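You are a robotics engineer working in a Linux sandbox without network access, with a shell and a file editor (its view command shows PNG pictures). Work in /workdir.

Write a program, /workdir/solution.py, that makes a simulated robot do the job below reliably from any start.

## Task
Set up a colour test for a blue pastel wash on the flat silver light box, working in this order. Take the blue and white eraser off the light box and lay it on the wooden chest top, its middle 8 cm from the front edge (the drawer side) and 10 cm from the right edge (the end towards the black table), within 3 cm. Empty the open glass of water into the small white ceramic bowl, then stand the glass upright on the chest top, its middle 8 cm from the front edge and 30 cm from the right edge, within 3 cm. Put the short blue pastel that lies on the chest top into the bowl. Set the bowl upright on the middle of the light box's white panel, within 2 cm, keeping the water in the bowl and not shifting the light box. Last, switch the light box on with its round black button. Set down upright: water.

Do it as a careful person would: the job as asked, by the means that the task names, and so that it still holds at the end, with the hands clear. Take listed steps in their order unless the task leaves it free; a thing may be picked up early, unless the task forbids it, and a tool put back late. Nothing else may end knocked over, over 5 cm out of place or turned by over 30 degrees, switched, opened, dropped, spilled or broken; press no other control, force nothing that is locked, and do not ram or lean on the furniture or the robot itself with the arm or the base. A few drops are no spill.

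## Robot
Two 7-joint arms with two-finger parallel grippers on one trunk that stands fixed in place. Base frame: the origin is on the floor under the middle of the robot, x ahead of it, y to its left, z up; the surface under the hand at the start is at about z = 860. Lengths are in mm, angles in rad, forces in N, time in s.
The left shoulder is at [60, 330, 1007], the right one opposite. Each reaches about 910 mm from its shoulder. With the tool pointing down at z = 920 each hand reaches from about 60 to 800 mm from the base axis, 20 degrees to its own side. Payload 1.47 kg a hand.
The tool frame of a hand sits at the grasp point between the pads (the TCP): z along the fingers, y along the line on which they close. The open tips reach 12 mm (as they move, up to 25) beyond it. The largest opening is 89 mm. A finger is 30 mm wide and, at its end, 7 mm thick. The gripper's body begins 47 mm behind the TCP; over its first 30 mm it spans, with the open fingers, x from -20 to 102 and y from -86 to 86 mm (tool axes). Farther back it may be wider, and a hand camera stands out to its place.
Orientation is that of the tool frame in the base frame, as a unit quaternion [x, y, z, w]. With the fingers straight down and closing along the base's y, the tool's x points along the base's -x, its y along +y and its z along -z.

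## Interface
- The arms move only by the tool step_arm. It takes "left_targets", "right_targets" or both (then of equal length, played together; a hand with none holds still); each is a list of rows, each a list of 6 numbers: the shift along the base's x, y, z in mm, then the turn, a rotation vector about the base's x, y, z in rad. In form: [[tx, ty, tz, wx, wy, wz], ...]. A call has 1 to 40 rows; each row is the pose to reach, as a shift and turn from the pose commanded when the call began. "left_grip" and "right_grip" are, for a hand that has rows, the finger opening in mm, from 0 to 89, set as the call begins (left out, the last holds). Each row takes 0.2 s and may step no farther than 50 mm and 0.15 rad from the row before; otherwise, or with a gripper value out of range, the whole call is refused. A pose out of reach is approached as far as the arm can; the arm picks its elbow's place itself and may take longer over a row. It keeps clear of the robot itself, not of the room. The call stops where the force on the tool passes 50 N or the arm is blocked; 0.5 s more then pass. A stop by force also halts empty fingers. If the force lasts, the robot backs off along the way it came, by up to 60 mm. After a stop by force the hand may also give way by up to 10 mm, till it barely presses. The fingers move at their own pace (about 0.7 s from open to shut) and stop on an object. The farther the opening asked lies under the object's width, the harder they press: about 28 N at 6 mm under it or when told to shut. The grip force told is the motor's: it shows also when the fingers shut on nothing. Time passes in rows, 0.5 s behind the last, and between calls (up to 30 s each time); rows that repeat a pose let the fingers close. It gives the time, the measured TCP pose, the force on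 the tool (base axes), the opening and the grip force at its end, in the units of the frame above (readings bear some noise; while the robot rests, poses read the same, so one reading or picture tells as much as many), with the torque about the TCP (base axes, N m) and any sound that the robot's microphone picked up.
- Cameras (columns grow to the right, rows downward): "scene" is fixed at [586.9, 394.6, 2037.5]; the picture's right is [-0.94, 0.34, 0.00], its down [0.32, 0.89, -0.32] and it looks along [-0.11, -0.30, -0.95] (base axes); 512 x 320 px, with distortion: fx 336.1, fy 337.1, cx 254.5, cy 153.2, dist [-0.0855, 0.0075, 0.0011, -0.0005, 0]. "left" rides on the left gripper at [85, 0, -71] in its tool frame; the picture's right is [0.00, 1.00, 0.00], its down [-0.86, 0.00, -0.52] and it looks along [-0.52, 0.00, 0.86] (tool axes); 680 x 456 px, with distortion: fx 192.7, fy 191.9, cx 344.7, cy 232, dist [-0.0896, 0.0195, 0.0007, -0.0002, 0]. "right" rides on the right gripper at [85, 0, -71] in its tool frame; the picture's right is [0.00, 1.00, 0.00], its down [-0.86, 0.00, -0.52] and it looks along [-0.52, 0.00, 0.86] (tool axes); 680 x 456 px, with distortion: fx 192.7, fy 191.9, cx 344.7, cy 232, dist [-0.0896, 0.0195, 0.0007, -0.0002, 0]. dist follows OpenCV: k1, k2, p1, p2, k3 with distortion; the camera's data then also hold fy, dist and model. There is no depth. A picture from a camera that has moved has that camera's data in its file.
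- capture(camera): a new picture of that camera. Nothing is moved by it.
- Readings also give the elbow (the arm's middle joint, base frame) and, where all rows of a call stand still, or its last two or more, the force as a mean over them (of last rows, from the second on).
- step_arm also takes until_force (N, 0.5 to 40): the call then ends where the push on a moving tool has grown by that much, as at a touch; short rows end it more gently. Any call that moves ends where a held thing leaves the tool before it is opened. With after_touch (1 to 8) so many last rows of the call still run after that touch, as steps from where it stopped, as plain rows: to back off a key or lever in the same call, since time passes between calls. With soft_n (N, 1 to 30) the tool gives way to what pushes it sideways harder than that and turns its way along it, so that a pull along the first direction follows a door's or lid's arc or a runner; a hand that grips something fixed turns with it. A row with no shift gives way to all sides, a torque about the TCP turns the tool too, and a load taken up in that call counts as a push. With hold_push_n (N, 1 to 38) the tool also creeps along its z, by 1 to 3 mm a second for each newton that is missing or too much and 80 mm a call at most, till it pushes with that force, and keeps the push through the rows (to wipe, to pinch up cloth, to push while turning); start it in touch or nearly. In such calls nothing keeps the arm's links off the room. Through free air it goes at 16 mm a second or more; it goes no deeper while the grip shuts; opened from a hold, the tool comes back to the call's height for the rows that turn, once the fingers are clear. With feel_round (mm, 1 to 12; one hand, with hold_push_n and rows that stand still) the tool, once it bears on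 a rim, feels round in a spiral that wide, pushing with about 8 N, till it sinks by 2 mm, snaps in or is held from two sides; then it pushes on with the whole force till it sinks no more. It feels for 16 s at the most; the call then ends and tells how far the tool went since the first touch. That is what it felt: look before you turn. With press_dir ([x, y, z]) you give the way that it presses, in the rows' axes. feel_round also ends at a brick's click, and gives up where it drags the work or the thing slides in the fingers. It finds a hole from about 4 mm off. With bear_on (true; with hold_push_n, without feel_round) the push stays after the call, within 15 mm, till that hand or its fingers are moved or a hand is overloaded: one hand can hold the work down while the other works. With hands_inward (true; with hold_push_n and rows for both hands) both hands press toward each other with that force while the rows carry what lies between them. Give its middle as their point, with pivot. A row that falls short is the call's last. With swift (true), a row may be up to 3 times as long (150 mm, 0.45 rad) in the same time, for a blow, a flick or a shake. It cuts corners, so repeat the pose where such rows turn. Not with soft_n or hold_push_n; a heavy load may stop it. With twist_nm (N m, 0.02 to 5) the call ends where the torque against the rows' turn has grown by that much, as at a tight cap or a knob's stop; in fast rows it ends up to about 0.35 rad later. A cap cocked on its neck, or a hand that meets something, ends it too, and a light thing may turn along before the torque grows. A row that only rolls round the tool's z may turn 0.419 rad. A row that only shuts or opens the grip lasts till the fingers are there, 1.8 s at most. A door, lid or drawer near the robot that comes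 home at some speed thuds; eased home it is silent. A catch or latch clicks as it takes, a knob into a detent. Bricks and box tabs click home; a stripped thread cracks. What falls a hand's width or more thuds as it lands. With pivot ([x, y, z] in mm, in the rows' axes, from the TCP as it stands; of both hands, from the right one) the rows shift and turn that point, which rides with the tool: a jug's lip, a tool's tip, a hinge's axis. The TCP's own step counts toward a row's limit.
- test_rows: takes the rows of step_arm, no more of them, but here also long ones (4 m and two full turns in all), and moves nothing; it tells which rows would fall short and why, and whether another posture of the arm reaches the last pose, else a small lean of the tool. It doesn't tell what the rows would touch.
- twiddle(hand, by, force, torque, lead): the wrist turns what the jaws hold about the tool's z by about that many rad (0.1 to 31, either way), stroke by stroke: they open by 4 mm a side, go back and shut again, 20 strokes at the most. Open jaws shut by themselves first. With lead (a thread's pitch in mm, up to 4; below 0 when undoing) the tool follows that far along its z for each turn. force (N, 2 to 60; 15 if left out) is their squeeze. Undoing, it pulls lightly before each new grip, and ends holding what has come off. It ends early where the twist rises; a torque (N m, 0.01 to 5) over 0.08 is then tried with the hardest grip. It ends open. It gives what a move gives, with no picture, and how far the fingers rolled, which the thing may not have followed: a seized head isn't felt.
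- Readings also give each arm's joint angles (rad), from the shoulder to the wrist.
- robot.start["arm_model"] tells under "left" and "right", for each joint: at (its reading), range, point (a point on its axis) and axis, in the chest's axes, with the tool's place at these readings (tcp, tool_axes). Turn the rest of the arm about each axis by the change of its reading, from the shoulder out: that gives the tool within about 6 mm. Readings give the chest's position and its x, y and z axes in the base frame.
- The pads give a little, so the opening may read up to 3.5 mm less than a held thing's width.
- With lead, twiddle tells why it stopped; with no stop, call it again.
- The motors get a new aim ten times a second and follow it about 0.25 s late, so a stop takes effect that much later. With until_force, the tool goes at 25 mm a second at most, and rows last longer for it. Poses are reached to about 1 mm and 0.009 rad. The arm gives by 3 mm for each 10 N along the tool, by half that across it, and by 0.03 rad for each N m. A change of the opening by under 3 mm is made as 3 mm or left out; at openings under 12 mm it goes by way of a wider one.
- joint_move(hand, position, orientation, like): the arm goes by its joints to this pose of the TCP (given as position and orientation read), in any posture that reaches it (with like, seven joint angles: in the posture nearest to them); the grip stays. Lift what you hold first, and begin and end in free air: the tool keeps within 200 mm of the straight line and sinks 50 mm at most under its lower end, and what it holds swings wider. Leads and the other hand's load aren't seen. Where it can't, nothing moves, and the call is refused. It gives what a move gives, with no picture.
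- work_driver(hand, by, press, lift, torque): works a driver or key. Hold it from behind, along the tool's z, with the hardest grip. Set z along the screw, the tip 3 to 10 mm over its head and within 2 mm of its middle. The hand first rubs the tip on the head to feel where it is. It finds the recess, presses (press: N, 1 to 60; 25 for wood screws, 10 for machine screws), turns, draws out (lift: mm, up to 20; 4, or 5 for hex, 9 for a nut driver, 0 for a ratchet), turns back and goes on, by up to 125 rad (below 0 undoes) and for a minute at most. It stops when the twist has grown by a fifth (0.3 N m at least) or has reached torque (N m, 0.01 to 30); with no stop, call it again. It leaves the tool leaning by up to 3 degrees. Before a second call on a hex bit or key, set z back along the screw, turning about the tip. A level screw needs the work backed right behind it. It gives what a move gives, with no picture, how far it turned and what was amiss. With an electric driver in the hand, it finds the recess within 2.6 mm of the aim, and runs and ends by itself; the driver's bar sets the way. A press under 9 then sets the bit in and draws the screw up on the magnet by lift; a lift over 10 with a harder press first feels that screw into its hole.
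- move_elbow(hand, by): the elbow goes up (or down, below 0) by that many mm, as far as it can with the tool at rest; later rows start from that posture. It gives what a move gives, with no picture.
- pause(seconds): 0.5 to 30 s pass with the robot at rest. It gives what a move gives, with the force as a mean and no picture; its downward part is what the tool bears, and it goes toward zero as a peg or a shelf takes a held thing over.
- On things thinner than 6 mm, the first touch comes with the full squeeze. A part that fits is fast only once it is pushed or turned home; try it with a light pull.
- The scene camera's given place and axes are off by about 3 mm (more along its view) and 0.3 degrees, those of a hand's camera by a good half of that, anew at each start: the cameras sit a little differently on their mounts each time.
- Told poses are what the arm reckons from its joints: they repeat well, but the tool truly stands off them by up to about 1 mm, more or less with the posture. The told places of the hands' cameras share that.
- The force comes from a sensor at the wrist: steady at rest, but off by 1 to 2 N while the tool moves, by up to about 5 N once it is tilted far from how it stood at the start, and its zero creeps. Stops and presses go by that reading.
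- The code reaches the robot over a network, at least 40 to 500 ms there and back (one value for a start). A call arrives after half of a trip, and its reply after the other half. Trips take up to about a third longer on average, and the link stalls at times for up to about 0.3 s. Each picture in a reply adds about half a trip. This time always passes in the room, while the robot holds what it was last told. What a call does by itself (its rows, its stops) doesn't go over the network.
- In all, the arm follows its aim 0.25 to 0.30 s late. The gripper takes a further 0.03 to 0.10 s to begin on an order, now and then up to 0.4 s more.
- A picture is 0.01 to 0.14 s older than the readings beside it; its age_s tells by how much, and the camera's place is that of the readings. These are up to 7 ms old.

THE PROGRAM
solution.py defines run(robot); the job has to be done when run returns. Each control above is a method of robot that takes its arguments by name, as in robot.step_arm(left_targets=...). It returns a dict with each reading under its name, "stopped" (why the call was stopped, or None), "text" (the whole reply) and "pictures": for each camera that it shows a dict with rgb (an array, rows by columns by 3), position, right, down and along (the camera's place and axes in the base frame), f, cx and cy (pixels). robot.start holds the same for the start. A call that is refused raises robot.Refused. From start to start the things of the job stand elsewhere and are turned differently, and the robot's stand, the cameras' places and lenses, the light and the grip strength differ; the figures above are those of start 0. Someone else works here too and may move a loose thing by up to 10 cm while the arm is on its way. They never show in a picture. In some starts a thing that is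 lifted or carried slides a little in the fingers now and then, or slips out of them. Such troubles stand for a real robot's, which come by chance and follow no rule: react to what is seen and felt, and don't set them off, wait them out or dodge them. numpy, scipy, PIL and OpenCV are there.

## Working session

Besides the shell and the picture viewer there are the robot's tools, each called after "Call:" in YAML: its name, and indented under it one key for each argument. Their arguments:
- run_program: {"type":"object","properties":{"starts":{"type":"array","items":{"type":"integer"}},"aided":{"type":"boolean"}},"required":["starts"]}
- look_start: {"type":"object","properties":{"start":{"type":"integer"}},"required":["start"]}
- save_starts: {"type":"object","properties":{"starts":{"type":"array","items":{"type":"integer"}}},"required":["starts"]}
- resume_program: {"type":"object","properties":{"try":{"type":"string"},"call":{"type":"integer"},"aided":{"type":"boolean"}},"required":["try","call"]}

Start 0 reads:
t: 0.0
left_position: [355.5, 163.7, 1242.0]
left_orientation: [0.0, 1.0, 0.001, 0.0]
left_wrist_force: [0.0, 0.0, 0.0]
left_moment: [0.0, 0.0, 0.0]
left_gripper_width: 88.7
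left_gripper_force: 0.1
left_joint angles: [0.848, -0.305, -0.239, 1.527, -0.077, 1.911, -2.546]
left_elbow: [42.9, 367.9, 1302.0]
right_position: [362.8, -148.0, 1255.0]
right_orientation: [0.0, 1.0, 0.0, 0.001]
right_wrist_force: [0.0, 0.0, 0.0]
right_moment: [0.0, 0.0, 0.0]
right_gripper_width: 88.7
right_gripper_force: 0.0
right_joint angles: [1.007, -0.241, -0.353, 1.417, -0.089, 1.95, -2.51]
right_elbow: [62.8, -357.9, 1303.1]
chest position: [0.1, 0.1, 1007.0]
chest axes: [[1.0, 0.0, 0.0], [0.0, 1.0, 0.0], [0.0, 0.0, 1.0]]
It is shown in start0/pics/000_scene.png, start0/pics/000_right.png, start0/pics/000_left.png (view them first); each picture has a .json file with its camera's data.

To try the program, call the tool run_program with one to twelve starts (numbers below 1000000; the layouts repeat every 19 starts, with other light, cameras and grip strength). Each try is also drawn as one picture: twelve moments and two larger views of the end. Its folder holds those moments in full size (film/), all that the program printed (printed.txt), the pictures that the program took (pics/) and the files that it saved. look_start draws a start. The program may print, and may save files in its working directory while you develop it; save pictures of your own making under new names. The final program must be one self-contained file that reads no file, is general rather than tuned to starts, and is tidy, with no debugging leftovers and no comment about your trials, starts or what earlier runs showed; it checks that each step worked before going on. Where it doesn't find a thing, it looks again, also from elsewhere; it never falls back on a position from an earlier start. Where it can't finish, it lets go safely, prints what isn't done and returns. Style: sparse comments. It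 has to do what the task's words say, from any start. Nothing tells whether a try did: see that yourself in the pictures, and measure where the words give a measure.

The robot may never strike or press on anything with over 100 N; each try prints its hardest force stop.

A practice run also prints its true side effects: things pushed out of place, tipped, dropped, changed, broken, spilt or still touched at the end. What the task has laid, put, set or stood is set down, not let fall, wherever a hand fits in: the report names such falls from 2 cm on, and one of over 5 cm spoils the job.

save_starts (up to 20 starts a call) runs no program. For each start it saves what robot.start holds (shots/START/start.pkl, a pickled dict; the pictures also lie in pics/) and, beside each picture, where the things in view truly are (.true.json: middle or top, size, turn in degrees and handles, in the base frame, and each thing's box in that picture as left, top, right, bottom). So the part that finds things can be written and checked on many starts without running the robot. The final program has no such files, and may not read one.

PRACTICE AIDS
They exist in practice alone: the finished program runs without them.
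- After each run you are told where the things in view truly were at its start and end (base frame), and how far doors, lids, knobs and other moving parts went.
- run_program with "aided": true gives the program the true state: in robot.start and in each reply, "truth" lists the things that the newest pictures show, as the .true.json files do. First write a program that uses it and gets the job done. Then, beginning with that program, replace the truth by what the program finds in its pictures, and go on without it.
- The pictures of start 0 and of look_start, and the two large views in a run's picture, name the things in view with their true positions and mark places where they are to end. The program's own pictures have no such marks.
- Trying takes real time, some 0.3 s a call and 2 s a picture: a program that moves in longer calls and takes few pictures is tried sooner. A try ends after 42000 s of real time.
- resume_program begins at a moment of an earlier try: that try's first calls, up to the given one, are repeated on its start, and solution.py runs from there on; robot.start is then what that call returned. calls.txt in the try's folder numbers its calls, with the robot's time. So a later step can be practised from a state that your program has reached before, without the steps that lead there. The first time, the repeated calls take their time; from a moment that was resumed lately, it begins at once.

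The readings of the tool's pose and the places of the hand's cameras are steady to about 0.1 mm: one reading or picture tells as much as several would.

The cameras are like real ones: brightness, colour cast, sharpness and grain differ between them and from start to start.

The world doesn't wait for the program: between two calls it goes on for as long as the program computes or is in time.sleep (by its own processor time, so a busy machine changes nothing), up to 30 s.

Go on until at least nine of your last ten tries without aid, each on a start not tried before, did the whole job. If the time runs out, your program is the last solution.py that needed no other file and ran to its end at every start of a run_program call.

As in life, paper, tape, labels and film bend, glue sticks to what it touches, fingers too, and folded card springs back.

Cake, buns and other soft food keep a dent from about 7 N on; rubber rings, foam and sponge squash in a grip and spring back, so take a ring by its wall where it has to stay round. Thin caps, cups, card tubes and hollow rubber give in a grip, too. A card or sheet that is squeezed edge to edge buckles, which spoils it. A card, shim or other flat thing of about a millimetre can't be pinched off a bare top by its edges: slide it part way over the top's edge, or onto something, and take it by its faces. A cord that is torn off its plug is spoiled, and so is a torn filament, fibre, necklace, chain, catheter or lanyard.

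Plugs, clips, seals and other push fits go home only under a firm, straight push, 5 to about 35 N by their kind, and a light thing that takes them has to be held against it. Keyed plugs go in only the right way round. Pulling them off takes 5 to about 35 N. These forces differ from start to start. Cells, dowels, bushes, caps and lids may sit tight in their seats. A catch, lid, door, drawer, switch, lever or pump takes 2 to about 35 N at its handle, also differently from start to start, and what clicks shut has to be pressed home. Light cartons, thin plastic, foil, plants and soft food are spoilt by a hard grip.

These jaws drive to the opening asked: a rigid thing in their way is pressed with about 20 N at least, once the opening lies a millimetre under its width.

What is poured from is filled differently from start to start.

```bash
cd /workdir; ls -laR . | head -50; cat start0/pics/*.json; nproc; free -g; python3 -c "import cv2, scipy, numpy; print(cv2.__version__, scipy.__version__, numpy.__version__)"; pip list 2>/dev/null
```

```text
.:
total 16
drwxr-xr-x  4 agent agent 4096 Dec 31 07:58 .
drwxr-xr-x 22 root  root  4096 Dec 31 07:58 ..
drwxr-xr-x  2 agent agent 4096 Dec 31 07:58 pics
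drwxr-xr-x  3 agent agent 4096 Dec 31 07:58 start0

./pics:
total 8
drwxr-xr-x 2 agent agent 4096 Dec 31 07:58 .
drwxr-xr-x 4 agent agent 4096 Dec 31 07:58 ..

./start0:
total 12
drwxr-xr-x 3 agent agent 4096 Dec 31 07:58 .
drwxr-xr-x 4 agent agent 4096 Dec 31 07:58 ..
drwxr-xr-x 2 agent agent 4096 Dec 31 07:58 pics

./start0/pics:
total 1112
drwxr-xr-x 2 agent agent   4096 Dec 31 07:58 .
drwxr-xr-x 3 agent agent   4096 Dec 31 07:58 ..
-rw-r--r-- 1 agent agent    271 Jan  1  1970 000_left.json
-rw-r--r-- 1 agent agent 391989 Jan  1  1970 000_left.png
-rw-r--r-- 1 agent agent    273 Jan  1  1970 000_right.json
-rw-r--r-- 1 agent agent 483068 Jan  1  1970 000_right.png
-rw-r--r-- 1 agent agent    272 Jan  1  1970 000_scene.json
-rw-r--r-- 1 agent agent 237627 Jan  1  1970 000_scene.png
{"position": [270.1, 164.3, 1312.1], "right": [-0.0001, 1.0, 0.0022], "down": [0.8564, -0.001, 0.5163], "along": [0.5163, 0.002, -0.8564], "f": 192.7, "cx": 344.7, "cy": 232.0, "fy": 191.9, "dist": [-0.0896, 0.0195, 0.0007, -0.0002, 0], "model": "radial", "age_s": 0.049}{"position": [276.6, -148.1, 1325.5], "right": [0.0002, 1.0, 0.0008], "down": [0.8556, -0.0006, 0.5175], "along": [0.5175, 0.0006, -0.8556], "f": 192.7, "cx": 344.7, "cy": 232.0, "fy": 191.9, "dist": [-0.0896, 0.0195, 0.0007, -0.0002, 0], "model": "radial", "age_s": 0.025}{"position": [586.9, 394.6, 2037.5], "right": [-0.942, 0.3356, 0.0], "down": [0.318, 0.8926, -0.3195], "along": [-0.1072, -0.301, -0.9476], "f": 336.1, "cx": 254.5, "cy": 153.2, "fy": 337.1, "dist": [-0.0855, 0.0075, 0.0011, -0.0005, 0], "model": "radial", "age_s": 0.066}2
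               total        used        free      shared  buff/cache   available
Mem:               3           0           3           0           0           3
Swap:              0           0           0
4.12.0 1.16.1 2.3.5
```

View /workdir/start0/pics/000_scene.png

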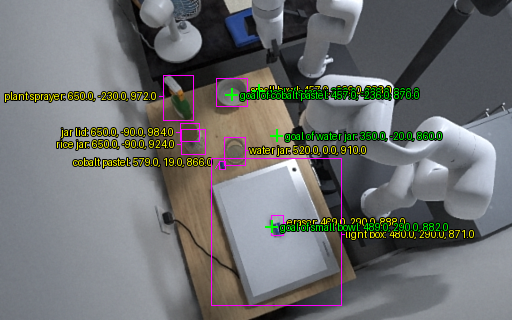

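View /workdir/start0/pics/000_right.png

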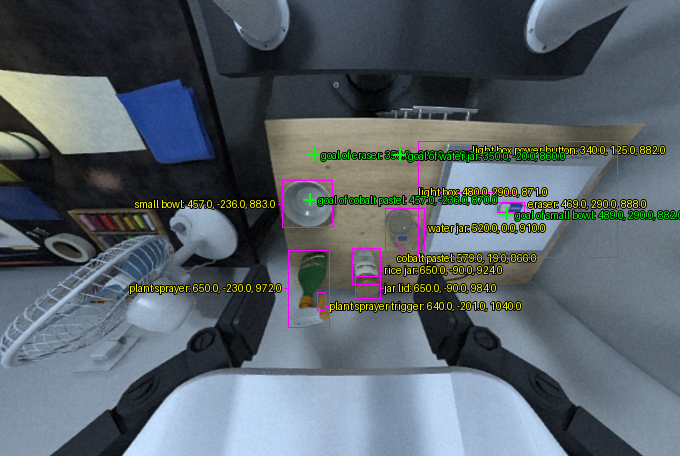

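View /workdir/start0/pics/000_left.png

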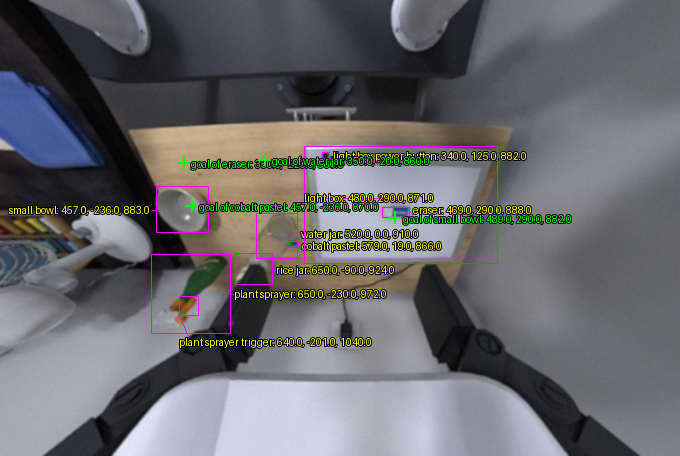

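Call:
save_starts:
  starts: [0,1,2,3,4,5,6,7,8,9,10,11,12,13,14,15,16,17,18,19]

```text
shots/0: start.pkl, pics/000_scene.true.json, pics/000_right.true.json, pics/000_left.true.json
shots/1: start.pkl, pics/000_scene.true.json, pics/000_right.true.json, pics/000_left.true.json
shots/2: start.pkl, pics/000_scene.true.json, pics/000_right.true.json, pics/000_left.true.json
shots/3: start.pkl, pics/000_scene.true.json, pics/000_right.true.json, pics/000_left.true.json
shots/4: start.pkl, pics/000_scene.true.json, pics/000_right.true.json, pics/000_left.true.json
shots/5: start.pkl, pics/000_scene.true.json, pics/000_right.true.json, pics/000_left.true.json
shots/6: start.pkl, pics/000_scene.true.json, pics/000_right.true.json, pics/000_left.true.json
shots/7: start.pkl, pics/000_scene.true.json, pics/000_right.true.json, pics/000_left.true.json
shots/8: start.pkl, pics/000_scene.true.json, pics/000_right.true.json, pics/000_left.true.json
shots/9: start.pkl, pics/000_scene.true.json, pics/000_right.true.json, pics/000_left.true.json
shots/10: start.pkl, pics/000_scene.true.json, pics/000_right.true.json, pics/000_left.true.json
shots/11: start.pkl, pics/000_scene.true.json, pics/000_right.true.json, pics/000_left.true.json
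shots/12: start.pkl, pics/000_scene.true.json, pics/000_right.true.json, pics/000_left.true.json
shots/13: start.pkl, pics/000_scene.true.json, pics/000_right.true.json, pics/000_left.true.json
shots/14: start.pkl, pics/000_scene.true.json, pics/000_right.true.json, pics/000_left.true.json
shots/15: start.pkl, pics/000_scene.true.json, pics/000_right.true.json, pics/000_left.true.json
shots/16: start.pkl, pics/000_scene.true.json, pics/000_right.true.json, pics/000_left.true.json
shots/17: start.pkl, pics/000_scene.true.json, pics/000_right.true.json, pics/000_left.true.json
shots/18: start.pkl, pics/000_scene.true.json, pics/000_right.true.json, pics/000_left.true.json
shots/19: start.pkl, pics/000_scene.true.json, pics/000_right.true.json, pics/000_left.true.json
```

```bash
cd /workdir; ls -la shots/0 shots/0/pics; cat shots/0/pics/000_right.true.json; echo; cat shots/0/pics/000_scene.true.json; echo; python3 -c "
import pickle
d=pickle.load(open('shots/0/start.pkl','rb'))
for k,v in d.items():
    if k=='pictures':
        for c,p in v.items(): print(c,{a:(b.shape if a=='rgb' else b) for a,b in p.items()})
    else: print(k,repr(v))
"
```

```text
shots/0:
total 2316
drwxr-xr-x  3 agent agent    4096 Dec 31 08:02 .
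drwxr-xr-x 22 agent agent    4096 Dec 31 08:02 ..
drwxr-xr-x  2 agent agent    4096 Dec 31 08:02 pics
-rw-r--r--  1 agent agent 2357011 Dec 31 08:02 start.pkl

shots/0/pics:
total 1120
drwxr-xr-x 2 agent agent   4096 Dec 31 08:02 .
drwxr-xr-x 3 agent agent   4096 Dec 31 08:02 ..
-rw-r--r-- 1 agent agent    271 Jan  1  1970 000_left.json
-rw-r--r-- 1 agent agent 386048 Jan  1  1970 000_left.png
-rw-r--r-- 1 agent agent   2010 Jan  1  1970 000_left.true.json
-rw-r--r-- 1 agent agent    273 Jan  1  1970 000_right.json
-rw-r--r-- 1 agent agent 489724 Jan  1  1970 000_right.png
-rw-r--r-- 1 agent agent   2039 Jan  1  1970 000_right.true.json
-rw-r--r-- 1 agent agent    272 Jan  1  1970 000_scene.json
-rw-r--r-- 1 agent agent 231476 Jan  1  1970 000_scene.png
-rw-r--r-- 1 agent agent   1979 Jan  1  1970 000_scene.true.json
{"time_s": 0.0, "things": [{"name": "eraser", "centre": [469.0, 290.0, 888.0], "size": [62.0, 22.0, 12.0], "yaw": -90.0, "tilt": 0, "foot_top_z": [882.0, 894.0], "box": [497, 202, 524, 212]}, {"name": "chest top", "top": [534.0, 110.0, 860.0], "size": [848.0, 508.0], "yaw": -90.0}, {"name": "water jar", "centre": [520.0, 0.0, 910.0], "size": [74.0, 74.0, 100.0], "yaw": -90.0, "tilt": 0, "foot_top_z": [860.0, 960.0], "box": [385, 208, 424, 251]}, {"name": "small bowl", "centre": [457.0, -236.0, 883.0], "size": [120.0, 117.0, 46.0], "yaw": 45.0, "tilt": 0, "foot_top_z": [860.0, 906.0], "box": [282, 180, 332, 227]}, {"name": "cobalt pastel", "centre": [579.0, 19.0, 866.0], "size": [29.0, 14.0, 13.0], "yaw": 90.0, "tilt": 0, "foot_top_z": [860.0, 873.0], "box": [397, 235, 407, 241]}, {"name": "light box top", "top": [489.0, 290.0, 882.0], "size": [370.0, 252.0], "yaw": -90.0}, {"name": "light box power button", "centre": [340.0, 125.0, 882.0], "handles": [[340.0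, 125.0, 884.0]], "moves": "slides", "axis": [0.0, 0.0, -1.0], "now": -0.0, "shut_open": [0.0, 2.0], "box": [461, 149, 468, 157]}, {"name": "light box", "centre": [480.0, 290.0, 871.0], "size": [420.0, 320.0, 22.0], "yaw": -90.0, "tilt": 0, "foot_top_z": [860.0, 882.0], "box": [418, 141, 617, 257]}, {"name": "plant sprayer trigger", "centre": [640.0, -201.0, 1040.0], "handles": [[637.0, -195.0, 1035.0]], "moves": "turns", "axis": [-0.94, -0.34, 0.0], "pivot": [641.0, -205.0, 1063.0], "now": -0.0, "shut_open": [0.0, 20.0], "box": [317, 292, 325, 310]}, {"name": "jar lid", "centre": [650.0, -90.0, 984.0], "size": [61.0, 61.0, 15.0], "yaw": -90.0, "tilt": 0, "foot_top_z": [976.0, 991.0], "box": [355, 276, 380, 298]}, {"name": "plant sprayer", "centre": [650.0, -230.0, 972.0], "size": [99.0, 52.0, 225.0], "yaw": -70.0, "tilt": 0, "foot_top_z": [860.0, 1085.0], "box": [288, 250, 329, 327]}, {"name": "rice jar", "centre": [650.0, -90.0, 924.0], "size": [72.0, 72.0, 128.0], "yaw": -90.0, "tilt": 0, "foot_top_z": [860.0, 988.0], "box": [352, 248, 380, 284]}]}
{"time_s": 0.0, "things": [{"name": "eraser", "centre": [469.0, 290.0, 888.0], "size": [62.0, 22.0, 12.0], "yaw": -90.0, "tilt": 0, "foot_top_z": [882.0, 894.0], "box": [271, 215, 283, 235]}, {"name": "chest top", "top": [534.0, 110.0, 860.0], "size": [848.0, 508.0], "yaw": -90.0}, {"name": "water jar", "centre": [520.0, 0.0, 910.0], "size": [74.0, 74.0, 100.0], "yaw": -90.0, "tilt": 0, "foot_top_z": [860.0, 960.0], "box": [224, 137, 245, 165]}, {"name": "small bowl", "centre": [457.0, -236.0, 883.0], "size": [120.0, 117.0, 46.0], "yaw": 45.0, "tilt": 0, "foot_top_z": [860.0, 906.0], "box": [216, 78, 247, 106]}, {"name": "cobalt pastel", "centre": [579.0, 19.0, 866.0], "size": [29.0, 14.0, 13.0], "yaw": 90.0, "tilt": 0, "foot_top_z":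 [860.0, 873.0], "box": [219, 161, 225, 169]}, {"name": "light box top", "top": [489.0, 290.0, 882.0], "size": [370.0, 252.0], "yaw": -90.0}, {"name": "light box power button", "centre": [340.0, 125.0, 882.0], "handles": [[340.0, 125.0, 884.0]], "moves": "slides", "axis": [0.0, 0.0, -1.0], "now": -0.0, "shut_open": [0.0, 2.0]}, {"name": "light box", "centre": [480.0, 290.0, 871.0], "size": [420.0, 320.0, 22.0], "yaw": -90.0, "tilt": 0, "foot_top_z": [860.0, 882.0], "box": [211, 158, 341, 305]}, {"name": "plant sprayer trigger", "centre": [640.0, -201.0, 1040.0], "handles": [[637.0, -195.0, 1035.0]], "moves": "turns", "axis": [-0.94, -0.34, 0.0], "pivot": [641.0, -205.0, 1063.0], "now": -0.0, "shut_open": [0.0, 20.0]}, {"name": "jar lid", "centre": [650.0, -90.0, 984.0], "size": [61.0, 61.0, 15.0], "yaw": -90.0, "tilt": 0, "foot_top_z": [976.0, 991.0], "box": [180, 123, 199, 141]}, {"name": "plant sprayer", "centre": [650.0, -230.0, 972.0], "size": [99.0, 52.0, 225.0], "yaw": -70.0, "tilt": 0, "foot_top_z": [860.0, 1085.0], "box": [163, 75, 193, 120]}, {"name": "rice jar", "centre": [650.0, -90.0, 924.0], "size": [72.0, 72.0, 128.0], "yaw": -90.0, "tilt": 0, "foot_top_z": [860.0, 988.0], "box": [181, 129, 205, 154]}]}
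stopped None
text 't: 0.0\nleft_position: [355.5, 163.7, 1242.0]\nleft_orientation: [0.0, 1.0, 0.001, 0.0]\nleft_wrist_force: [0.0, 0.0, 0.0]\nleft_moment: [0.0, 0.0, 0.0]\nleft_gripper_width: 88.7\nleft_gripper_force: 0.1\nleft_joint angles: [0.848, -0.305, -0.239, 1.527, -0.077, 1.911, -2.546]\nleft_elbow: [42.9, 367.9, 1302.0]\nright_position: [362.8, -148.0, 1255.0]\nright_orientation: [0.0, 1.0, 0.0, 0.001]\nright_wrist_force: [0.0, 0.0, 0.0]\nright_moment: [0.0, 0.0, 0.0]\nright_gripper_width: 88.7\nright_gripper_force: 0.0\nright_joint angles: [1.007, -0.241, -0.353, 1.417, -0.089, 1.95, -2.51]\nright_elbow: [62.8, -357.9, 1303.1]\nchest position: [0.1, 0.1, 1007.0]\nchest axes: [[1.0, 0.0, 0.0], [0.0, 1.0, 0.0], [0.0, 0.0, 1.0]]'
t 0.0
left_position [355.5, 163.7, 1242.0]
left_orientation [0.0, 1.0, 0.001, 0.0]
left_wrist_force [0.0, 0.0, 0.0]
left_moment [0.0, 0.0, 0.0]
left_gripper_width 88.7
left_gripper_force 0.1
left_joint angles [0.848, -0.305, -0.239, 1.527, -0.077, 1.911, -2.546]
left_elbow [42.9, 367.9, 1302.0]
right_position [362.8, -148.0, 1255.0]
right_orientation [0.0, 1.0, 0.0, 0.001]
right_wrist_force [0.0, 0.0, 0.0]
right_moment [0.0, 0.0, 0.0]
right_gripper_width 88.7
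right_gripper_force 0.0
right_joint angles [1.007, -0.241, -0.353, 1.417, -0.089, 1.95, -2.51]
right_elbow [62.8, -357.9, 1303.1]
chest position [0.1, 0.1, 1007.0]
chest axes [[1.0, 0.0, 0.0], [0.0, 1.0, 0.0], [0.0, 0.0, 1.0]]
scene {'position': array([ 586.9,  394.6, 2037.5]), 'right': array([-0.942 ,  0.3356,  0.    ]), 'down': array([ 0.318 ,  0.8926, -0.3195]), 'along': array([-0.1072, -0.301 , -0.9476]), 'f': 336.1, 'cx': 254.5, 'cy': 153.2, 'fy': 337.1, 'dist': array([-0.0855,  0.0075,  0.0011, -0.0005,  0.    ]), 'model': 'radial', 'age_s': 0.066, 'rgb': (320, 512, 3)}
right {'position': array([ 276.6, -148.1, 1325.5]), 'right': array([2.e-04, 1.e+00, 8.e-04]), 'down': array([ 8.556e-01, -6.000e-04,  5.175e-01]), 'along': array([ 5.175e-01,  6.000e-04, -8.556e-01]), 'f': 192.7, 'cx': 344.7, 'cy': 232.0, 'fy': 191.9, 'dist': array([-0.0896,  0.0195,  0.0007, -0.0002,  0.    ]), 'model': 'radial', 'age_s': 0.025, 'rgb': (456, 680, 3)}
left {'position': array([ 270.1,  164.3, 1312.1]), 'right': array([-1.0e-04,  1.0e+00,  2.2e-03]), 'down': array([ 0.8564, -0.001 ,  0.5163]), 'along': array([ 0.5163,  0.002 , -0.8564]), 'f': 192.7, 'cx': 344.7, 'cy': 232.0, 'fy': 191.9, 'dist': array([-0.0896,  0.0195,  0.0007, -0.0002,  0.    ]), 'model': 'radial', 'age_s': 0.049, 'rgb': (456, 680, 3)}
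arm_model {'left': {'at': [0.84893, -0.30473, -0.23894, 1.52629, -0.07662, 1.91201, -2.54696], 'range': [[-3.05433, 3.05433], [-2.02458, 2.05949], [-3.05433, 3.05433], [-0.05236, 3.15905], [-3.05433, 3.05433], [-1.65806, 3.10669], [-3.05433, 3.05433]], 'point': [[60.0, 330.0, 0.0], [60.0, 330.0, 0.0], [1.9, 396.0, 279.5], [43.4, 367.7, 294.8], [292.6, 205.9, 481.9], [292.6, 205.9, 481.9], [355.6, 163.4, 384.8]], 'axis': [[0.0, 0.0, -1.0], [0.7506, 0.6607, 0.0], [0.1982, -0.2252, -0.9539], [0.5801, 0.8115, -0.071], [-0.7805, 0.5287, -0.3336], [0.5605, 0.8281, 0.0012], [0.0002, -0.0016, 1.0]], 'slides': [False, False, False, False, False, False, False], 'tcp': [355.5, 163.7, 235.0], 'tool_axes': [[-1.0, 0.0004, 0.0002], [0.0004, 1.0, 0.0016], [-0.0002, 0.0016, -1.0]]}, 'right': {'at': [1.00793, -0.24155, -0.35256, 1.41738, -0.08936, 1.94883, -2.50926], 'range': [[-3.05433, 3.05433], [-2.02458, 2.05949], [-3.05433, 3.05433], [-0.05236, 3.15905], [-3.05433, 3.05433], [-1.65806, 3.10669], [-3.05433, 3.05433]], 'point': [[60.0, -330.0, 0.0], [60.0, -330.0, 0.0], [22.6, -389.3, 284.5], [63.5, -358.5, 296.3], [301.2, -193.0, 494.8], [301.2, -193.0, 494.8], [362.7, -148.1, 397.9]], 'axis': [[0.0, 0.0, 1.0], [-0.8457, 0.5337, 0.0], [-0.1276, -0.2022, 0.971], [-0.6148, 0.7844, 0.0826], [0.7497, 0.5486, 0.3701], [-0.5905, 0.8071, -0.0003], [0.0012, 0.0004, -1.0]], 'slides': [False, False, False, False, False, False, False], 'tcp': [362.9, -148.0, 248.1], 'tool_axes': [[-1.0, 0.0007, -0.0012], [0.0007, 1.0, 0.0004], [0.0012, 0.0004, -1.0]]}}
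```

```bash
cd /workdir; mkdir -p dev; cat > dev/truth.py <<'E'
import json,glob,pickle
def truth(s):
    T={}
    for f in glob.glob(f'/workdir/shots/{s}/pics/*.true.json'):
        for t in json.load(open(f))['things']: T[t['name']]=t
    return T
def start(s): return pickle.load(open(f'/workdir/shots/{s}/start.pkl','rb'))
E
cd dev; python3 -c "
from truth import *
names=set()
for s in range(20): names|=set(truth(s))
for n in sorted(names):
    print(n)
    for s in range(20):
        t=truth(s).get(n)
        if t: print('  ',s,t.get('centre',t.get('top')),t.get('size'),t.get('yaw'),t.get('foot_top_z'))
for s in range(20):
    d=start(s); print(s,d['left_position'],d['right_position'],d['chest position'],d['pictures']['scene']['position'],d['pictures']['left']['f'],d['pictures']['right']['f'],d['pictures']['left']['dist'])
"
```

```text
chest top
   0 [534.0, 110.0, 860.0] [848.0, 508.0] -90.0 None
   1 [534.0, 110.0, 860.0] [848.0, 508.0] -90.0 None
   2 [534.0, 110.0, 860.0] [848.0, 508.0] -90.0 None
   3 [534.0, 60.0, 860.0] [848.0, 508.0] -90.0 None
   4 [484.0, 60.0, 860.0] [848.0, 508.0] -90.0 None
   5 [484.0, 110.0, 860.0] [848.0, 508.0] -90.0 None
   6 [534.0, 110.0, 860.0] [848.0, 508.0] -90.0 None
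   7 [484.0, 60.0, 860.0] [848.0, 508.0] -90.0 None
   8 [534.0, 60.0, 860.0] [848.0, 508.0] -90.0 None
   9 [584.0, 110.0, 860.0] [848.0, 508.0] -90.0 None
   10 [534.0, 110.0, 860.0] [848.0, 508.0] -90.0 None
   11 [584.0, 110.0, 860.0] [848.0, 508.0] -90.0 None
   12 [584.0, 110.0, 860.0] [848.0, 508.0] -90.0 None
   13 [534.0, 60.0, 860.0] [848.0, 508.0] -90.0 None
   14 [534.0, 110.0, 860.0] [848.0, 508.0] -90.0 None
   15 [484.0, 110.0, 860.0] [848.0, 508.0] -90.0 None
   16 [584.0, 110.0, 860.0] [848.0, 508.0] -90.0 None
   17 [584.0, 110.0, 860.0] [848.0, 508.0] -90.0 None
   18 [534.0, 110.0, 860.0] [848.0, 508.0] -90.0 None
   19 [534.0, 110.0, 860.0] [848.0, 508.0] -90.0 None
cobalt pastel
   0 [579.0, 19.0, 866.0] [29.0, 14.0, 13.0] 90.0 [860.0, 873.0]
   1 [419.0, -32.0, 866.0] [29.0, 14.0, 13.0] 19.0 [860.0, 873.0]
   2 [530.0, -148.0, 866.0] [29.0, 14.0, 13.0] 94.0 [860.0, 873.0]
   3 [507.0, -33.0, 866.0] [29.0, 14.0, 13.0] -37.0 [860.0, 873.0]
   4 [249.0, -179.0, 866.0] [29.0, 14.0, 13.0] 114.0 [860.0, 873.0]
   5 [499.0, -13.0, 866.0] [29.0, 14.0, 13.0] 105.0 [860.0, 873.0]
   6 [308.0, -99.0, 866.0] [29.0, 14.0, 13.0] -49.0 [860.0, 873.0]
   7 [383.0, -47.0, 866.0] [29.0, 14.0, 13.0] -158.0 [860.0, 873.0]
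   8 [645.0, -34.0, 866.0] [29.0, 14.0, 13.0] -97.0 [860.0, 873.0]
   9 [368.0, -97.0, 866.0] [29.0, 14.0, 13.0] -139.0 [860.0, 873.0]
   10 [410.0, 50.0, 866.0] [29.0, 14.0, 13.0] 145.0 [860.0, 873.0]
   11 [488.0, -159.0, 866.0] [29.0, 14.0, 13.0] -9.0 [860.0, 873.0]
   12 [389.0, -148.0, 866.0] [29.0, 14.0, 13.0] -126.0 [860.0, 873.0]
   13 [615.0, -21.0, 866.0] [29.0, 14.0, 13.0] 29.0 [860.0, 873.0]
   14 [398.0, 56.0, 866.0] [29.0, 14.0, 13.0] 176.0 [860.0, 873.0]
   15 [376.0, 37.0, 866.0] [29.0, 14.0, 13.0] 162.0 [860.0, 873.0]
   16 [635.0, -69.0, 866.0] [29.0, 14.0, 13.0] -30.0 [860.0, 873.0]
   17 [669.0, -13.0, 866.0] [29.0, 14.0, 13.0] -61.0 [860.0, 873.0]
   18 [329.0, -150.0, 866.0] [29.0, 14.0, 13.0] 176.0 [860.0, 873.0]
   19 [579.0, 19.0, 866.0] [29.0, 14.0, 13.0] 90.0 [860.0, 873.0]
eraser
   0 [469.0, 290.0, 888.0] [62.0, 22.0, 12.0] -90.0 [882.0, 894.0]
   1 [469.0, 290.0, 888.0] [62.0, 22.0, 12.0] -90.0 [882.0, 894.0]
   2 [469.0, 290.0, 888.0] [62.0, 22.0, 12.0] -90.0 [882.0, 894.0]
   3 [469.0, 240.0, 888.0] [62.0, 22.0, 12.0] -90.0 [882.0, 894.0]
   4 [419.0, 240.0, 888.0] [62.0, 22.0, 12.0] -90.0 [882.0, 894.0]
   5 [419.0, 290.0, 888.0] [62.0, 22.0, 12.0] -90.0 [882.0, 894.0]
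   6 [469.0, 290.0, 888.0] [62.0, 22.0, 12.0] -90.0 [882.0, 894.0]
   7 [419.0, 240.0, 888.0] [62.0, 22.0, 12.0] -90.0 [882.0, 894.0]
   8 [469.0, 240.0, 888.0] [62.0, 22.0, 12.0] -90.0 [882.0, 894.0]
   9 [519.0, 290.0, 888.0] [62.0, 22.0, 12.0] -90.0 [882.0, 894.0]
   10 [469.0, 290.0, 888.0] [62.0, 22.0, 12.0] -90.0 [882.0, 894.0]
   11 [519.0, 290.0, 888.0] [62.0, 22.0, 12.0] -90.0 [882.0, 894.0]
   12 [519.0, 290.0, 888.0] [62.0, 22.0, 12.0] -90.0 [882.0, 894.0]
   13 [469.0, 240.0, 888.0] [62.0, 22.0, 12.0] -90.0 [882.0, 894.0]
   14 [469.0, 290.0, 888.0] [62.0, 22.0, 12.0] -90.0 [882.0, 894.0]
   15 [419.0, 290.0, 888.0] [62.0, 22.0, 12.0] -90.0 [882.0, 894.0]
   16 [519.0, 290.0, 888.0] [62.0, 22.0, 12.0] -90.0 [882.0, 894.0]
   17 [519.0, 290.0, 888.0] [62.0, 22.0, 12.0] -90.0 [882.0, 894.0]
   18 [469.0, 290.0, 888.0] [62.0, 22.0, 12.0] -90.0 [882.0, 894.0]
   19 [469.0, 290.0, 888.0] [62.0, 22.0, 12.0] -90.0 [882.0, 894.0]
jar lid
   0 [650.0, -90.0, 984.0] [61.0, 61.0, 15.0] -90.0 [976.0, 991.0]
   1 [650.0, -90.0, 984.0] [61.0, 61.0, 15.0] -90.0 [976.0, 991.0]
   2 [650.0, -90.0, 984.0] [61.0, 61.0, 15.0] -90.0 [976.0, 991.0]
   3 [650.0, -140.0, 984.0] [61.0, 61.0, 15.0] -90.0 [976.0, 991.0]
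   4 [600.0, -140.0, 984.0] [61.0, 61.0, 15.0] -90.0 [976.0, 991.0]
   5 [600.0, -90.0, 984.0] [61.0, 61.0, 15.0] -90.0 [976.0, 991.0]
   6 [650.0, -90.0, 984.0] [61.0, 61.0, 15.0] -90.0 [976.0, 991.0]
   7 [600.0, -140.0, 984.0] [61.0, 61.0, 15.0] -90.0 [976.0, 991.0]
   8 [650.0, -140.0, 984.0] [61.0, 61.0, 15.0] -90.0 [976.0, 991.0]
   9 [700.0, -90.0, 984.0] [61.0, 61.0, 15.0] -90.0 [976.0, 991.0]
   10 [650.0, -90.0, 984.0] [61.0, 61.0, 15.0] -90.0 [976.0, 991.0]
   11 [700.0, -90.0, 984.0] [61.0, 61.0, 15.0] -90.0 [976.0, 991.0]
   12 [700.0, -90.0, 984.0] [61.0, 61.0, 15.0] -90.0 [976.0, 991.0]
   13 [650.0, -140.0, 984.0] [61.0, 61.0, 15.0] -90.0 [976.0, 991.0]
   14 [650.0, -90.0, 984.0] [61.0, 61.0, 15.0] -90.0 [976.0, 991.0]
   15 [600.0, -90.0, 984.0] [61.0, 61.0, 15.0] -90.0 [976.0, 991.0]
   16 [700.0, -90.0, 984.0] [61.0, 61.0, 15.0] -90.0 [976.0, 991.0]
   18 [650.0, -90.0, 984.0] [61.0, 61.0, 15.0] -90.0 [976.0, 991.0]
   19 [650.0, -90.0, 984.0] [61.0, 61.0, 15.0] -90.0 [976.0, 991.0]
light box
   0 [480.0, 290.0, 871.0] [420.0, 320.0, 22.0] -90.0 [860.0, 882.0]
   1 [480.0, 290.0, 871.0] [420.0, 320.0, 22.0] -90.0 [860.0, 882.0]
   2 [480.0, 290.0, 871.0] [420.0, 320.0, 22.0] -90.0 [860.0, 882.0]
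   3 [480.0, 240.0, 871.0] [420.0, 320.0, 22.0] -90.0 [860.0, 882.0]
   4 [430.0, 240.0, 871.0] [420.0, 320.0, 22.0] -90.0 [860.0, 882.0]
   5 [430.0, 290.0, 871.0] [420.0, 320.0, 22.0] -90.0 [860.0, 882.0]
   6 [480.0, 290.0, 871.0] [420.0, 320.0, 22.0] -90.0 [860.0, 882.0]
   7 [430.0, 240.0, 871.0] [420.0, 320.0, 22.0] -90.0 [860.0, 882.0]
   8 [480.0, 240.0, 871.0] [420.0, 320.0, 22.0] -90.0 [860.0, 882.0]
   9 [530.0, 290.0, 871.0] [420.0, 320.0, 22.0] -90.0 [860.0, 882.0]
   10 [480.0, 290.0, 871.0] [420.0, 320.0, 22.0] -90.0 [860.0, 882.0]
   11 [530.0, 290.0, 871.0] [420.0, 320.0, 22.0] -90.0 [860.0, 882.0]
   12 [530.0, 290.0, 871.0] [420.0, 320.0, 22.0] -90.0 [860.0, 882.0]
   13 [480.0, 240.0, 871.0] [420.0, 320.0, 22.0] -90.0 [860.0, 882.0]
   14 [480.0, 290.0, 871.0] [420.0, 320.0, 22.0] -90.0 [860.0, 882.0]
   15 [430.0, 290.0, 871.0] [420.0, 320.0, 22.0] -90.0 [860.0, 882.0]
   16 [530.0, 290.0, 871.0] [420.0, 320.0, 22.0] -90.0 [860.0, 882.0]
   17 [530.0, 290.0, 871.0] [420.0, 320.0, 22.0] -90.0 [860.0, 882.0]
   18 [480.0, 290.0, 871.0] [420.0, 320.0, 22.0] -90.0 [860.0, 882.0]
   19 [480.0, 290.0, 871.0] [420.0, 320.0, 22.0] -90.0 [860.0, 882.0]
light box cord
   4 [684.0, 208.0, 880.0] None None None
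light box plug
   4 [748.0, 120.0, 1000.0] [36.0, 40.0, 43.0] -90.0 [980.0, 1020.0]
   15 [748.0, 170.0, 1000.0] [36.0, 40.0, 43.0] -90.0 [980.0, 1020.0]
light box power button
   0 [340.0, 125.0, 882.0] None None None
   1 [340.0, 125.0, 882.0] None None None
   2 [340.0, 125.0, 882.0] None None None
   3 [340.0, 75.0, 882.0] None None None
   4 [290.0, 75.0, 882.0] None None None
   5 [290.0, 125.0, 882.0] None None None
   6 [340.0, 125.0, 882.0] None None None
   7 [290.0, 75.0, 882.0] None None None
   8 [340.0, 75.0, 882.0] None None None
   9 [390.0, 125.0, 882.0] None None None
   10 [340.0, 125.0, 882.0] None None None
   11 [390.0, 125.0, 882.0] None None None
   12 [390.0, 125.0, 882.0] None None None
   13 [340.0, 75.0, 882.0] None None None
   14 [340.0, 125.0, 882.0] None None None
   15 [290.0, 125.0, 882.0] None None None
   16 [390.0, 125.0, 882.0] None None None
   17 [390.0, 125.0, 882.0] None None None
   18 [340.0, 125.0, 882.0] None None None
   19 [340.0, 125.0, 882.0] None None None
light box top
   0 [489.0, 290.0, 882.0] [370.0, 252.0] -90.0 None
   1 [489.0, 290.0, 882.0] [370.0, 252.0] -90.0 None
   2 [489.0, 290.0, 882.0] [370.0, 252.0] -90.0 None
   3 [489.0, 240.0, 882.0] [370.0, 252.0] -90.0 None
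   4 [439.0, 240.0, 882.0] [370.0, 252.0] -90.0 None
   5 [439.0, 290.0, 882.0] [370.0, 252.0] -90.0 None
   6 [489.0, 290.0, 882.0] [370.0, 252.0] -90.0 None
   7 [439.0, 240.0, 882.0] [370.0, 252.0] -90.0 None
   8 [489.0, 240.0, 882.0] [370.0, 252.0] -90.0 None
   9 [539.0, 290.0, 882.0] [370.0, 252.0] -90.0 None
   10 [489.0, 290.0, 882.0] [370.0, 252.0] -90.0 None
   11 [539.0, 290.0, 882.0] [370.0, 252.0] -90.0 None
   12 [539.0, 290.0, 882.0] [370.0, 252.0] -90.0 None
   13 [489.0, 240.0, 882.0] [370.0, 252.0] -90.0 None
   14 [489.0, 290.0, 882.0] [370.0, 252.0] -90.0 None
   15 [439.0, 290.0, 882.0] [370.0, 252.0] -90.0 None
   16 [539.0, 290.0, 882.0] [370.0, 252.0] -90.0 None
   17 [539.0, 290.0, 882.0] [370.0, 252.0] -90.0 None
   18 [489.0, 290.0, 882.0] [370.0, 252.0] -90.0 None
   19 [489.0, 290.0, 882.0] [370.0, 252.0] -90.0 None
plant sprayer
   0 [650.0, -230.0, 972.0] [99.0, 52.0, 225.0] -70.0 [860.0, 1085.0]
   1 [650.0, -230.0, 972.0] [99.0, 52.0, 225.0] -70.0 [860.0, 1085.0]
   2 [650.0, -230.0, 972.0] [99.0, 52.0, 225.0] -70.0 [860.0, 1085.0]
   4 [600.0, -280.0, 972.0] [99.0, 52.0, 225.0] -70.0 [860.0, 1085.0]
   5 [600.0, -230.0, 972.0] [99.0, 52.0, 225.0] -70.0 [860.0, 1085.0]
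   6 [650.0, -230.0, 972.0] [99.0, 52.0, 225.0] -70.0 [860.0, 1085.0]
   7 [600.0, -280.0, 972.0] [99.0, 52.0, 225.0] -70.0 [860.0, 1085.0]
   8 [650.0, -280.0, 972.0] [99.0, 52.0, 225.0] -70.0 [860.0, 1085.0]
   9 [700.0, -230.0, 972.0] [99.0, 52.0, 225.0] -70.0 [860.0, 1085.0]
   10 [650.0, -230.0, 972.0] [99.0, 52.0, 225.0] -70.0 [860.0, 1085.0]
   13 [650.0, -280.0, 972.0] [99.0, 52.0, 225.0] -70.0 [860.0, 1085.0]
   15 [600.0, -230.0, 972.0] [99.0, 52.0, 225.0] -70.0 [860.0, 1085.0]
   16 [700.0, -230.0, 972.0] [99.0, 52.0, 225.0] -70.0 [860.0, 1085.0]
   18 [650.0, -230.0, 972.0] [99.0, 52.0, 225.0] -70.0 [860.0, 1085.0]
   19 [650.0, -230.0, 972.0] [99.0, 52.0, 225.0] -70.0 [860.0, 1085.0]
plant sprayer trigger
   0 [640.0, -201.0, 1040.0] None None None
   1 [639.0, -201.0, 1040.0] None None None
   2 [640.0, -201.0, 1040.0] None None None
   3 [639.0, -251.0, 1040.0] None None None
   4 [590.0, -251.0, 1040.0] None None None
   5 [589.0, -201.0, 1040.0] None None None
   6 [639.0, -201.0, 1040.0] None None None
   7 [589.0, -251.0, 1040.0] None None None
   8 [640.0, -251.0, 1040.0] None None None
   9 [689.0, -201.0, 1040.0] None None None
   10 [639.0, -201.0, 1040.0] None None None
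   11 [689.0, -201.0, 1040.0] None None None
   12 [690.0, -201.0, 1040.0] None None None
   13 [639.0, -251.0, 1040.0] None None None
   14 [639.0, -201.0, 1040.0] None None None
   15 [589.0, -201.0, 1040.0] None None None
   16 [690.0, -201.0, 1040.0] None None None
   17 [690.0, -201.0, 1040.0] None None None
   18 [639.0, -201.0, 1040.0] None None None
   19 [640.0, -201.0, 1040.0] None None None
rice jar
   0 [650.0, -90.0, 924.0] [72.0, 72.0, 128.0] -90.0 [860.0, 988.0]
   3 [650.0, -140.0, 924.0] [72.0, 72.0, 128.0] -90.0 [860.0, 988.0]
   4 [600.0, -140.0, 924.0] [72.0, 72.0, 128.0] -90.0 [860.0, 988.0]
   5 [600.0, -90.0, 924.0] [72.0, 72.0, 128.0] -90.0 [860.0, 988.0]
   6 [650.0, -90.0, 924.0] [72.0, 72.0, 128.0] -90.0 [860.0, 988.0]
   7 [600.0, -140.0, 924.0] [72.0, 72.0, 128.0] -90.0 [860.0, 988.0]
   8 [650.0, -140.0, 924.0] [72.0, 72.0, 128.0] -90.0 [860.0, 988.0]
   10 [650.0, -90.0, 924.0] [72.0, 72.0, 128.0] -90.0 [860.0, 988.0]
   13 [650.0, -140.0, 924.0] [72.0, 72.0, 128.0] -90.0 [860.0, 988.0]
   15 [600.0, -90.0, 924.0] [72.0, 72.0, 128.0] -90.0 [860.0, 988.0]
   18 [650.0, -90.0, 924.0] [72.0, 72.0, 128.0] -90.0 [860.0, 988.0]
   19 [650.0, -90.0, 924.0] [72.0, 72.0, 128.0] -90.0 [860.0, 988.0]
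small bowl
   0 [457.0, -236.0, 883.0] [120.0, 117.0, 46.0] 45.0 [860.0, 906.0]
   1 [484.0, -135.0, 883.0] [120.0, 117.0, 46.0] -106.0 [860.0, 906.0]
   2 [496.0, -270.0, 883.0] [120.0, 117.0, 46.0] -13.0 [860.0, 906.0]
   3 [490.0, -308.0, 883.0] [120.0, 117.0, 46.0] 57.0 [860.0, 906.0]
   4 [455.0, -246.0, 883.0] [120.0, 117.0, 46.0] 13.0 [860.0, 906.0]
   5 [425.0, -183.0, 883.0] [120.0, 117.0, 46.0] 73.0 [860.0, 906.0]
   6 [510.0, -241.0, 883.0] [120.0, 117.0, 46.0] -138.0 [860.0, 906.0]
   7 [436.0, -193.0, 883.0] [120.0, 117.0, 46.0] -111.0 [860.0, 906.0]
   8 [493.0, -212.0, 883.0] [120.0, 117.0, 46.0] -157.0 [860.0, 906.0]
   9 [519.0, -209.0, 883.0] [120.0, 117.0, 46.0] 86.0 [860.0, 906.0]
   10 [504.0, -143.0, 883.0] [120.0, 117.0, 46.0] 121.0 [860.0, 906.0]
   11 [496.0, -249.0, 883.0] [120.0, 117.0, 46.0] -80.0 [860.0, 906.0]
   12 [542.0, -197.0, 883.0] [120.0, 117.0, 46.0] 36.0 [860.0, 906.0]
   13 [430.0, -180.0, 883.0] [120.0, 117.0, 46.0] -90.0 [860.0, 906.0]
   14 [486.0, -133.0, 883.0] [120.0, 117.0, 46.0] 151.0 [860.0, 906.0]
   15 [420.0, -165.0, 883.0] [120.0, 117.0, 46.0] -76.0 [860.0, 906.0]
   16 [480.0, -130.0, 883.0] [120.0, 117.0, 46.0] -90.0 [860.0, 906.0]
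   17 [510.0, -218.0, 883.0] [120.0, 117.0, 46.0] -175.0 [860.0, 906.0]
   18 [484.0, -259.0, 883.0] [120.0, 117.0, 46.0] 76.0 [860.0, 906.0]
   19 [457.0, -236.0, 883.0] [120.0, 117.0, 46.0] 45.0 [860.0, 906.0]
top chest drawer
   3 [467.0, 60.0, 756.0] None None None
   4 [417.0, 60.0, 756.0] None None None
   15 [417.0, 110.0, 756.0] None None None
   18 [467.0, 110.0, 756.0] None None None
   19 [467.0, 110.0, 756.0] None None None
water jar
   0 [520.0, 0.0, 910.0] [74.0, 74.0, 100.0] -90.0 [860.0, 960.0]
   1 [496.0, 7.0, 910.0] [74.0, 74.0, 100.0] 92.0 [860.0, 960.0]
   2 [520.0, 0.0, 910.0] [74.0, 74.0, 100.0] -90.0 [860.0, 960.0]
   3 [347.0, -28.0, 910.0] [74.0, 74.0, 100.0] -92.0 [860.0, 960.0]
   4 [562.0, -30.0, 910.0] [74.0, 74.0, 100.0] -91.0 [860.0, 960.0]
   5 [565.0, -2.0, 910.0] [74.0, 74.0, 100.0] 93.0 [860.0, 960.0]
   6 [520.0, 0.0, 910.0] [74.0, 74.0, 100.0] -90.0 [860.0, 960.0]
   7 [282.0, -130.0, 910.0] [74.0, 74.0, 100.0] 117.0 [860.0, 960.0]
   8 [561.0, -50.0, 910.0] [74.0, 74.0, 100.0] -93.0 [860.0, 960.0]
   9 [449.0, -36.0, 910.0] [74.0, 74.0, 100.0] -174.0 [860.0, 960.0]
   10 [520.0, 0.0, 910.0] [74.0, 74.0, 100.0] -90.0 [860.0, 960.0]
   11 [601.0, -29.0, 910.0] [74.0, 74.0, 100.0] -87.0 [860.0, 960.0]
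   12 [653.0, 14.0, 910.0] [74.0, 74.0, 100.0] 179.0 [860.0, 960.0]
   13 [556.0, -170.0, 910.0] [74.0, 74.0, 100.0] -177.0 [860.0, 960.0]
   14 [520.0, 0.0, 910.0] [74.0, 74.0, 100.0] -90.0 [860.0, 960.0]
   15 [655.0, 11.0, 910.0] [74.0, 74.0, 100.0] -7.0 [860.0, 960.0]
   16 [570.0, 0.0, 910.0] [74.0, 74.0, 100.0] -90.0 [860.0, 960.0]
   17 [610.0, -89.0, 910.0] [74.0, 74.0, 100.0] 179.0 [860.0, 960.0]
   18 [405.0, -47.0, 910.0] [74.0, 74.0, 100.0] -161.0 [860.0, 960.0]
   19 [520.0, 0.0, 910.0] [74.0, 74.0, 100.0] -90.0 [860.0, 960.0]
0 [355.5, 163.7, 1242.0] [362.8, -148.0, 1255.0] [0.1, 0.1, 1007.0] [ 586.9  394.6 2037.5] 192.7 192.7 [-0.0896  0.0195  0.0007 -0.0002  0.    ]
1 [289.9, 136.1, 1269.4] [347.4, -179.9, 1270.2] [-0.2, -0.2, 1006.9] [ 679.3  -94.6 2052.1] 192.7 192.7 [-0.0896  0.0195  0.0007 -0.0002  0.    ]
2 [310.2, 79.4, 1257.2] [340.0, -194.0, 1234.1] [0.1, -0.2, 1007.0] [ 499.7  212.4 2074.8] 192.7 192.7 [-0.0896  0.0195  0.0007 -0.0002  0.    ]
3 [385.3, 70.1, 1192.3] [336.4, -201.0, 1282.4] [-0.1, -0.1, 1007.0] [ 644.5 -173.4 2055.5] 192.7 192.7 [-0.0896  0.0195  0.0007 -0.0002  0.    ]
4 [375.8, 109.1, 1183.3] [337.9, -197.4, 1197.4] [-0.2, -0.0, 1006.8] [ 133.   152.  2055.2] 192.7 192.7 [-0.0896  0.0195  0.0007 -0.0002  0.    ]
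5 [302.6, 104.7, 1267.0] [362.8, -148.5, 1200.5] [0.0, -0.1, 1006.8] [ 621.2  195.8 2068.8] 192.7 192.7 [-0.0896  0.0195  0.0007 -0.0002  0.    ]
6 [359.0, 155.3, 1218.1] [355.3, -165.4, 1183.0] [-0.1, 0.0, 1007.2] [ 618.4  -83.5 2054.5] 192.7 192.7 [-0.0896  0.0195  0.0007 -0.0002  0.    ]
7 [313.1, 69.3, 1235.3] [426.1, -253.3, 1193.9] [0.0, 0.0, 1006.9] [ 624.9  148.1 2062.2] 192.7 192.7 [-0.0896  0.0195  0.0007 -0.0002  0.    ]
8 [306.4, 93.4, 1247.8] [352.6, -170.6, 1244.5] [0.1, 0.0, 1007.0] [ 687.6 -277.5 2002.9] 192.7 192.7 [-0.0896  0.0195  0.0007 -0.0002  0.    ]
9 [311.0, 77.2, 1265.0] [360.4, -152.7, 1219.7] [-0.0, 0.1, 1007.0] [ 527.2 -118.6 2071.5] 192.7 192.7 [-0.0896  0.0195  0.0007 -0.0002  0.    ]
10 [367.6, 135.8, 1225.6] [359.1, -156.8, 1201.1] [-0.0, -0.0, 1007.1] [ 669.3  -25.8 2056.2] 192.7 192.7 [-0.0896  0.0195  0.0007 -0.0002  0.    ]
11 [369.9, 129.3, 1183.9] [332.7, -207.5, 1229.6] [-0.0, -0.1, 1007.1] [ 668.4  136.3 2074.2] 192.7 192.7 [-0.0896  0.0195  0.0007 -0.0002  0.    ]
12 [305.2, 97.9, 1269.7] [357.3, -158.0, 1238.1] [0.0, 0.0, 1006.8] [ 669.9 -225.2 2028.7] 192.7 192.7 [-0.0896  0.0195  0.0007 -0.0002  0.    ]
13 [365.1, 141.0, 1217.2] [334.0, -204.3, 1207.0] [-0.0, -0.0, 1007.0] [ 554.5 -101.5 2072.5] 192.7 192.7 [-0.0896  0.0195  0.0007 -0.0002  0.    ]
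14 [348.3, 179.7, 1241.4] [304.1, -100.2, 1275.6] [0.0, 0.1, 1006.9] [ 569.   462.2 2034.1] 192.7 192.7 [-0.0896  0.0195  0.0007 -0.0002  0.    ]
15 [352.2, 172.5, 1189.7] [359.8, -154.9, 1207.8] [-0.1, 0.0, 1007.0] [ 323.3  157.8 2087.8] 192.7 192.7 [-0.0896  0.0195  0.0007 -0.0002  0.    ]
16 [357.4, 160.3, 1227.1] [353.5, -168.2, 1217.3] [0.1, -0.1, 1007.0] [ 549.5  177.9 2087.4] 192.7 192.7 [-0.0896  0.0195  0.0007 -0.0002  0.    ]
17 [370.3, 126.5, 1236.6] [337.4, -198.5, 1281.1] [-0.1, -0.1, 1006.9] [ 596.7  415.4 2056.9] 192.7 192.7 [-0.0896  0.0195  0.0007 -0.0002  0.    ]
18 [382.2, 84.4, 1180.4] [328.4, -213.2, 1202.7] [0.1, -0.1, 1007.0] [ 595.5  -67.2 2059.4] 192.7 192.7 [-0.0896  0.0195  0.0007 -0.0002  0.    ]
19 [374.8, 113.3, 1182.8] [337.8, -197.4, 1204.3] [-0.1, -0.0, 1007.0] [ 675.4  -16.8 2054.3] 192.7 192.7 [-0.0896  0.0195  0.0007 -0.0002  0.    ]
```

```bash
cd /workdir/dev; python3 -c "
from truth import *
import numpy as np, cv2
for cam in ['scene','right','left']:
    ims=[start(s)['pictures'][cam]['rgb'] for s in range(20)]
    if cam!='scene': ims=[cv2.resize(i[60:380,100:660],None,fx=0.9,fy=0.9,interpolation=cv2.INTER_AREA) for i in ims]
    ims=[cv2.putText(i.copy(),str(k),(5,20),0,0.7,(255,0,0),2) for k,i in enumerate(ims)]
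    M=np.vstack([np.hstack(ims[r*4:r*4+4]) for r in range(5)])
    cv2.imwrite(f'm_{cam}.png',M[:,:,::-1])
"
```

```text
(no output)
```

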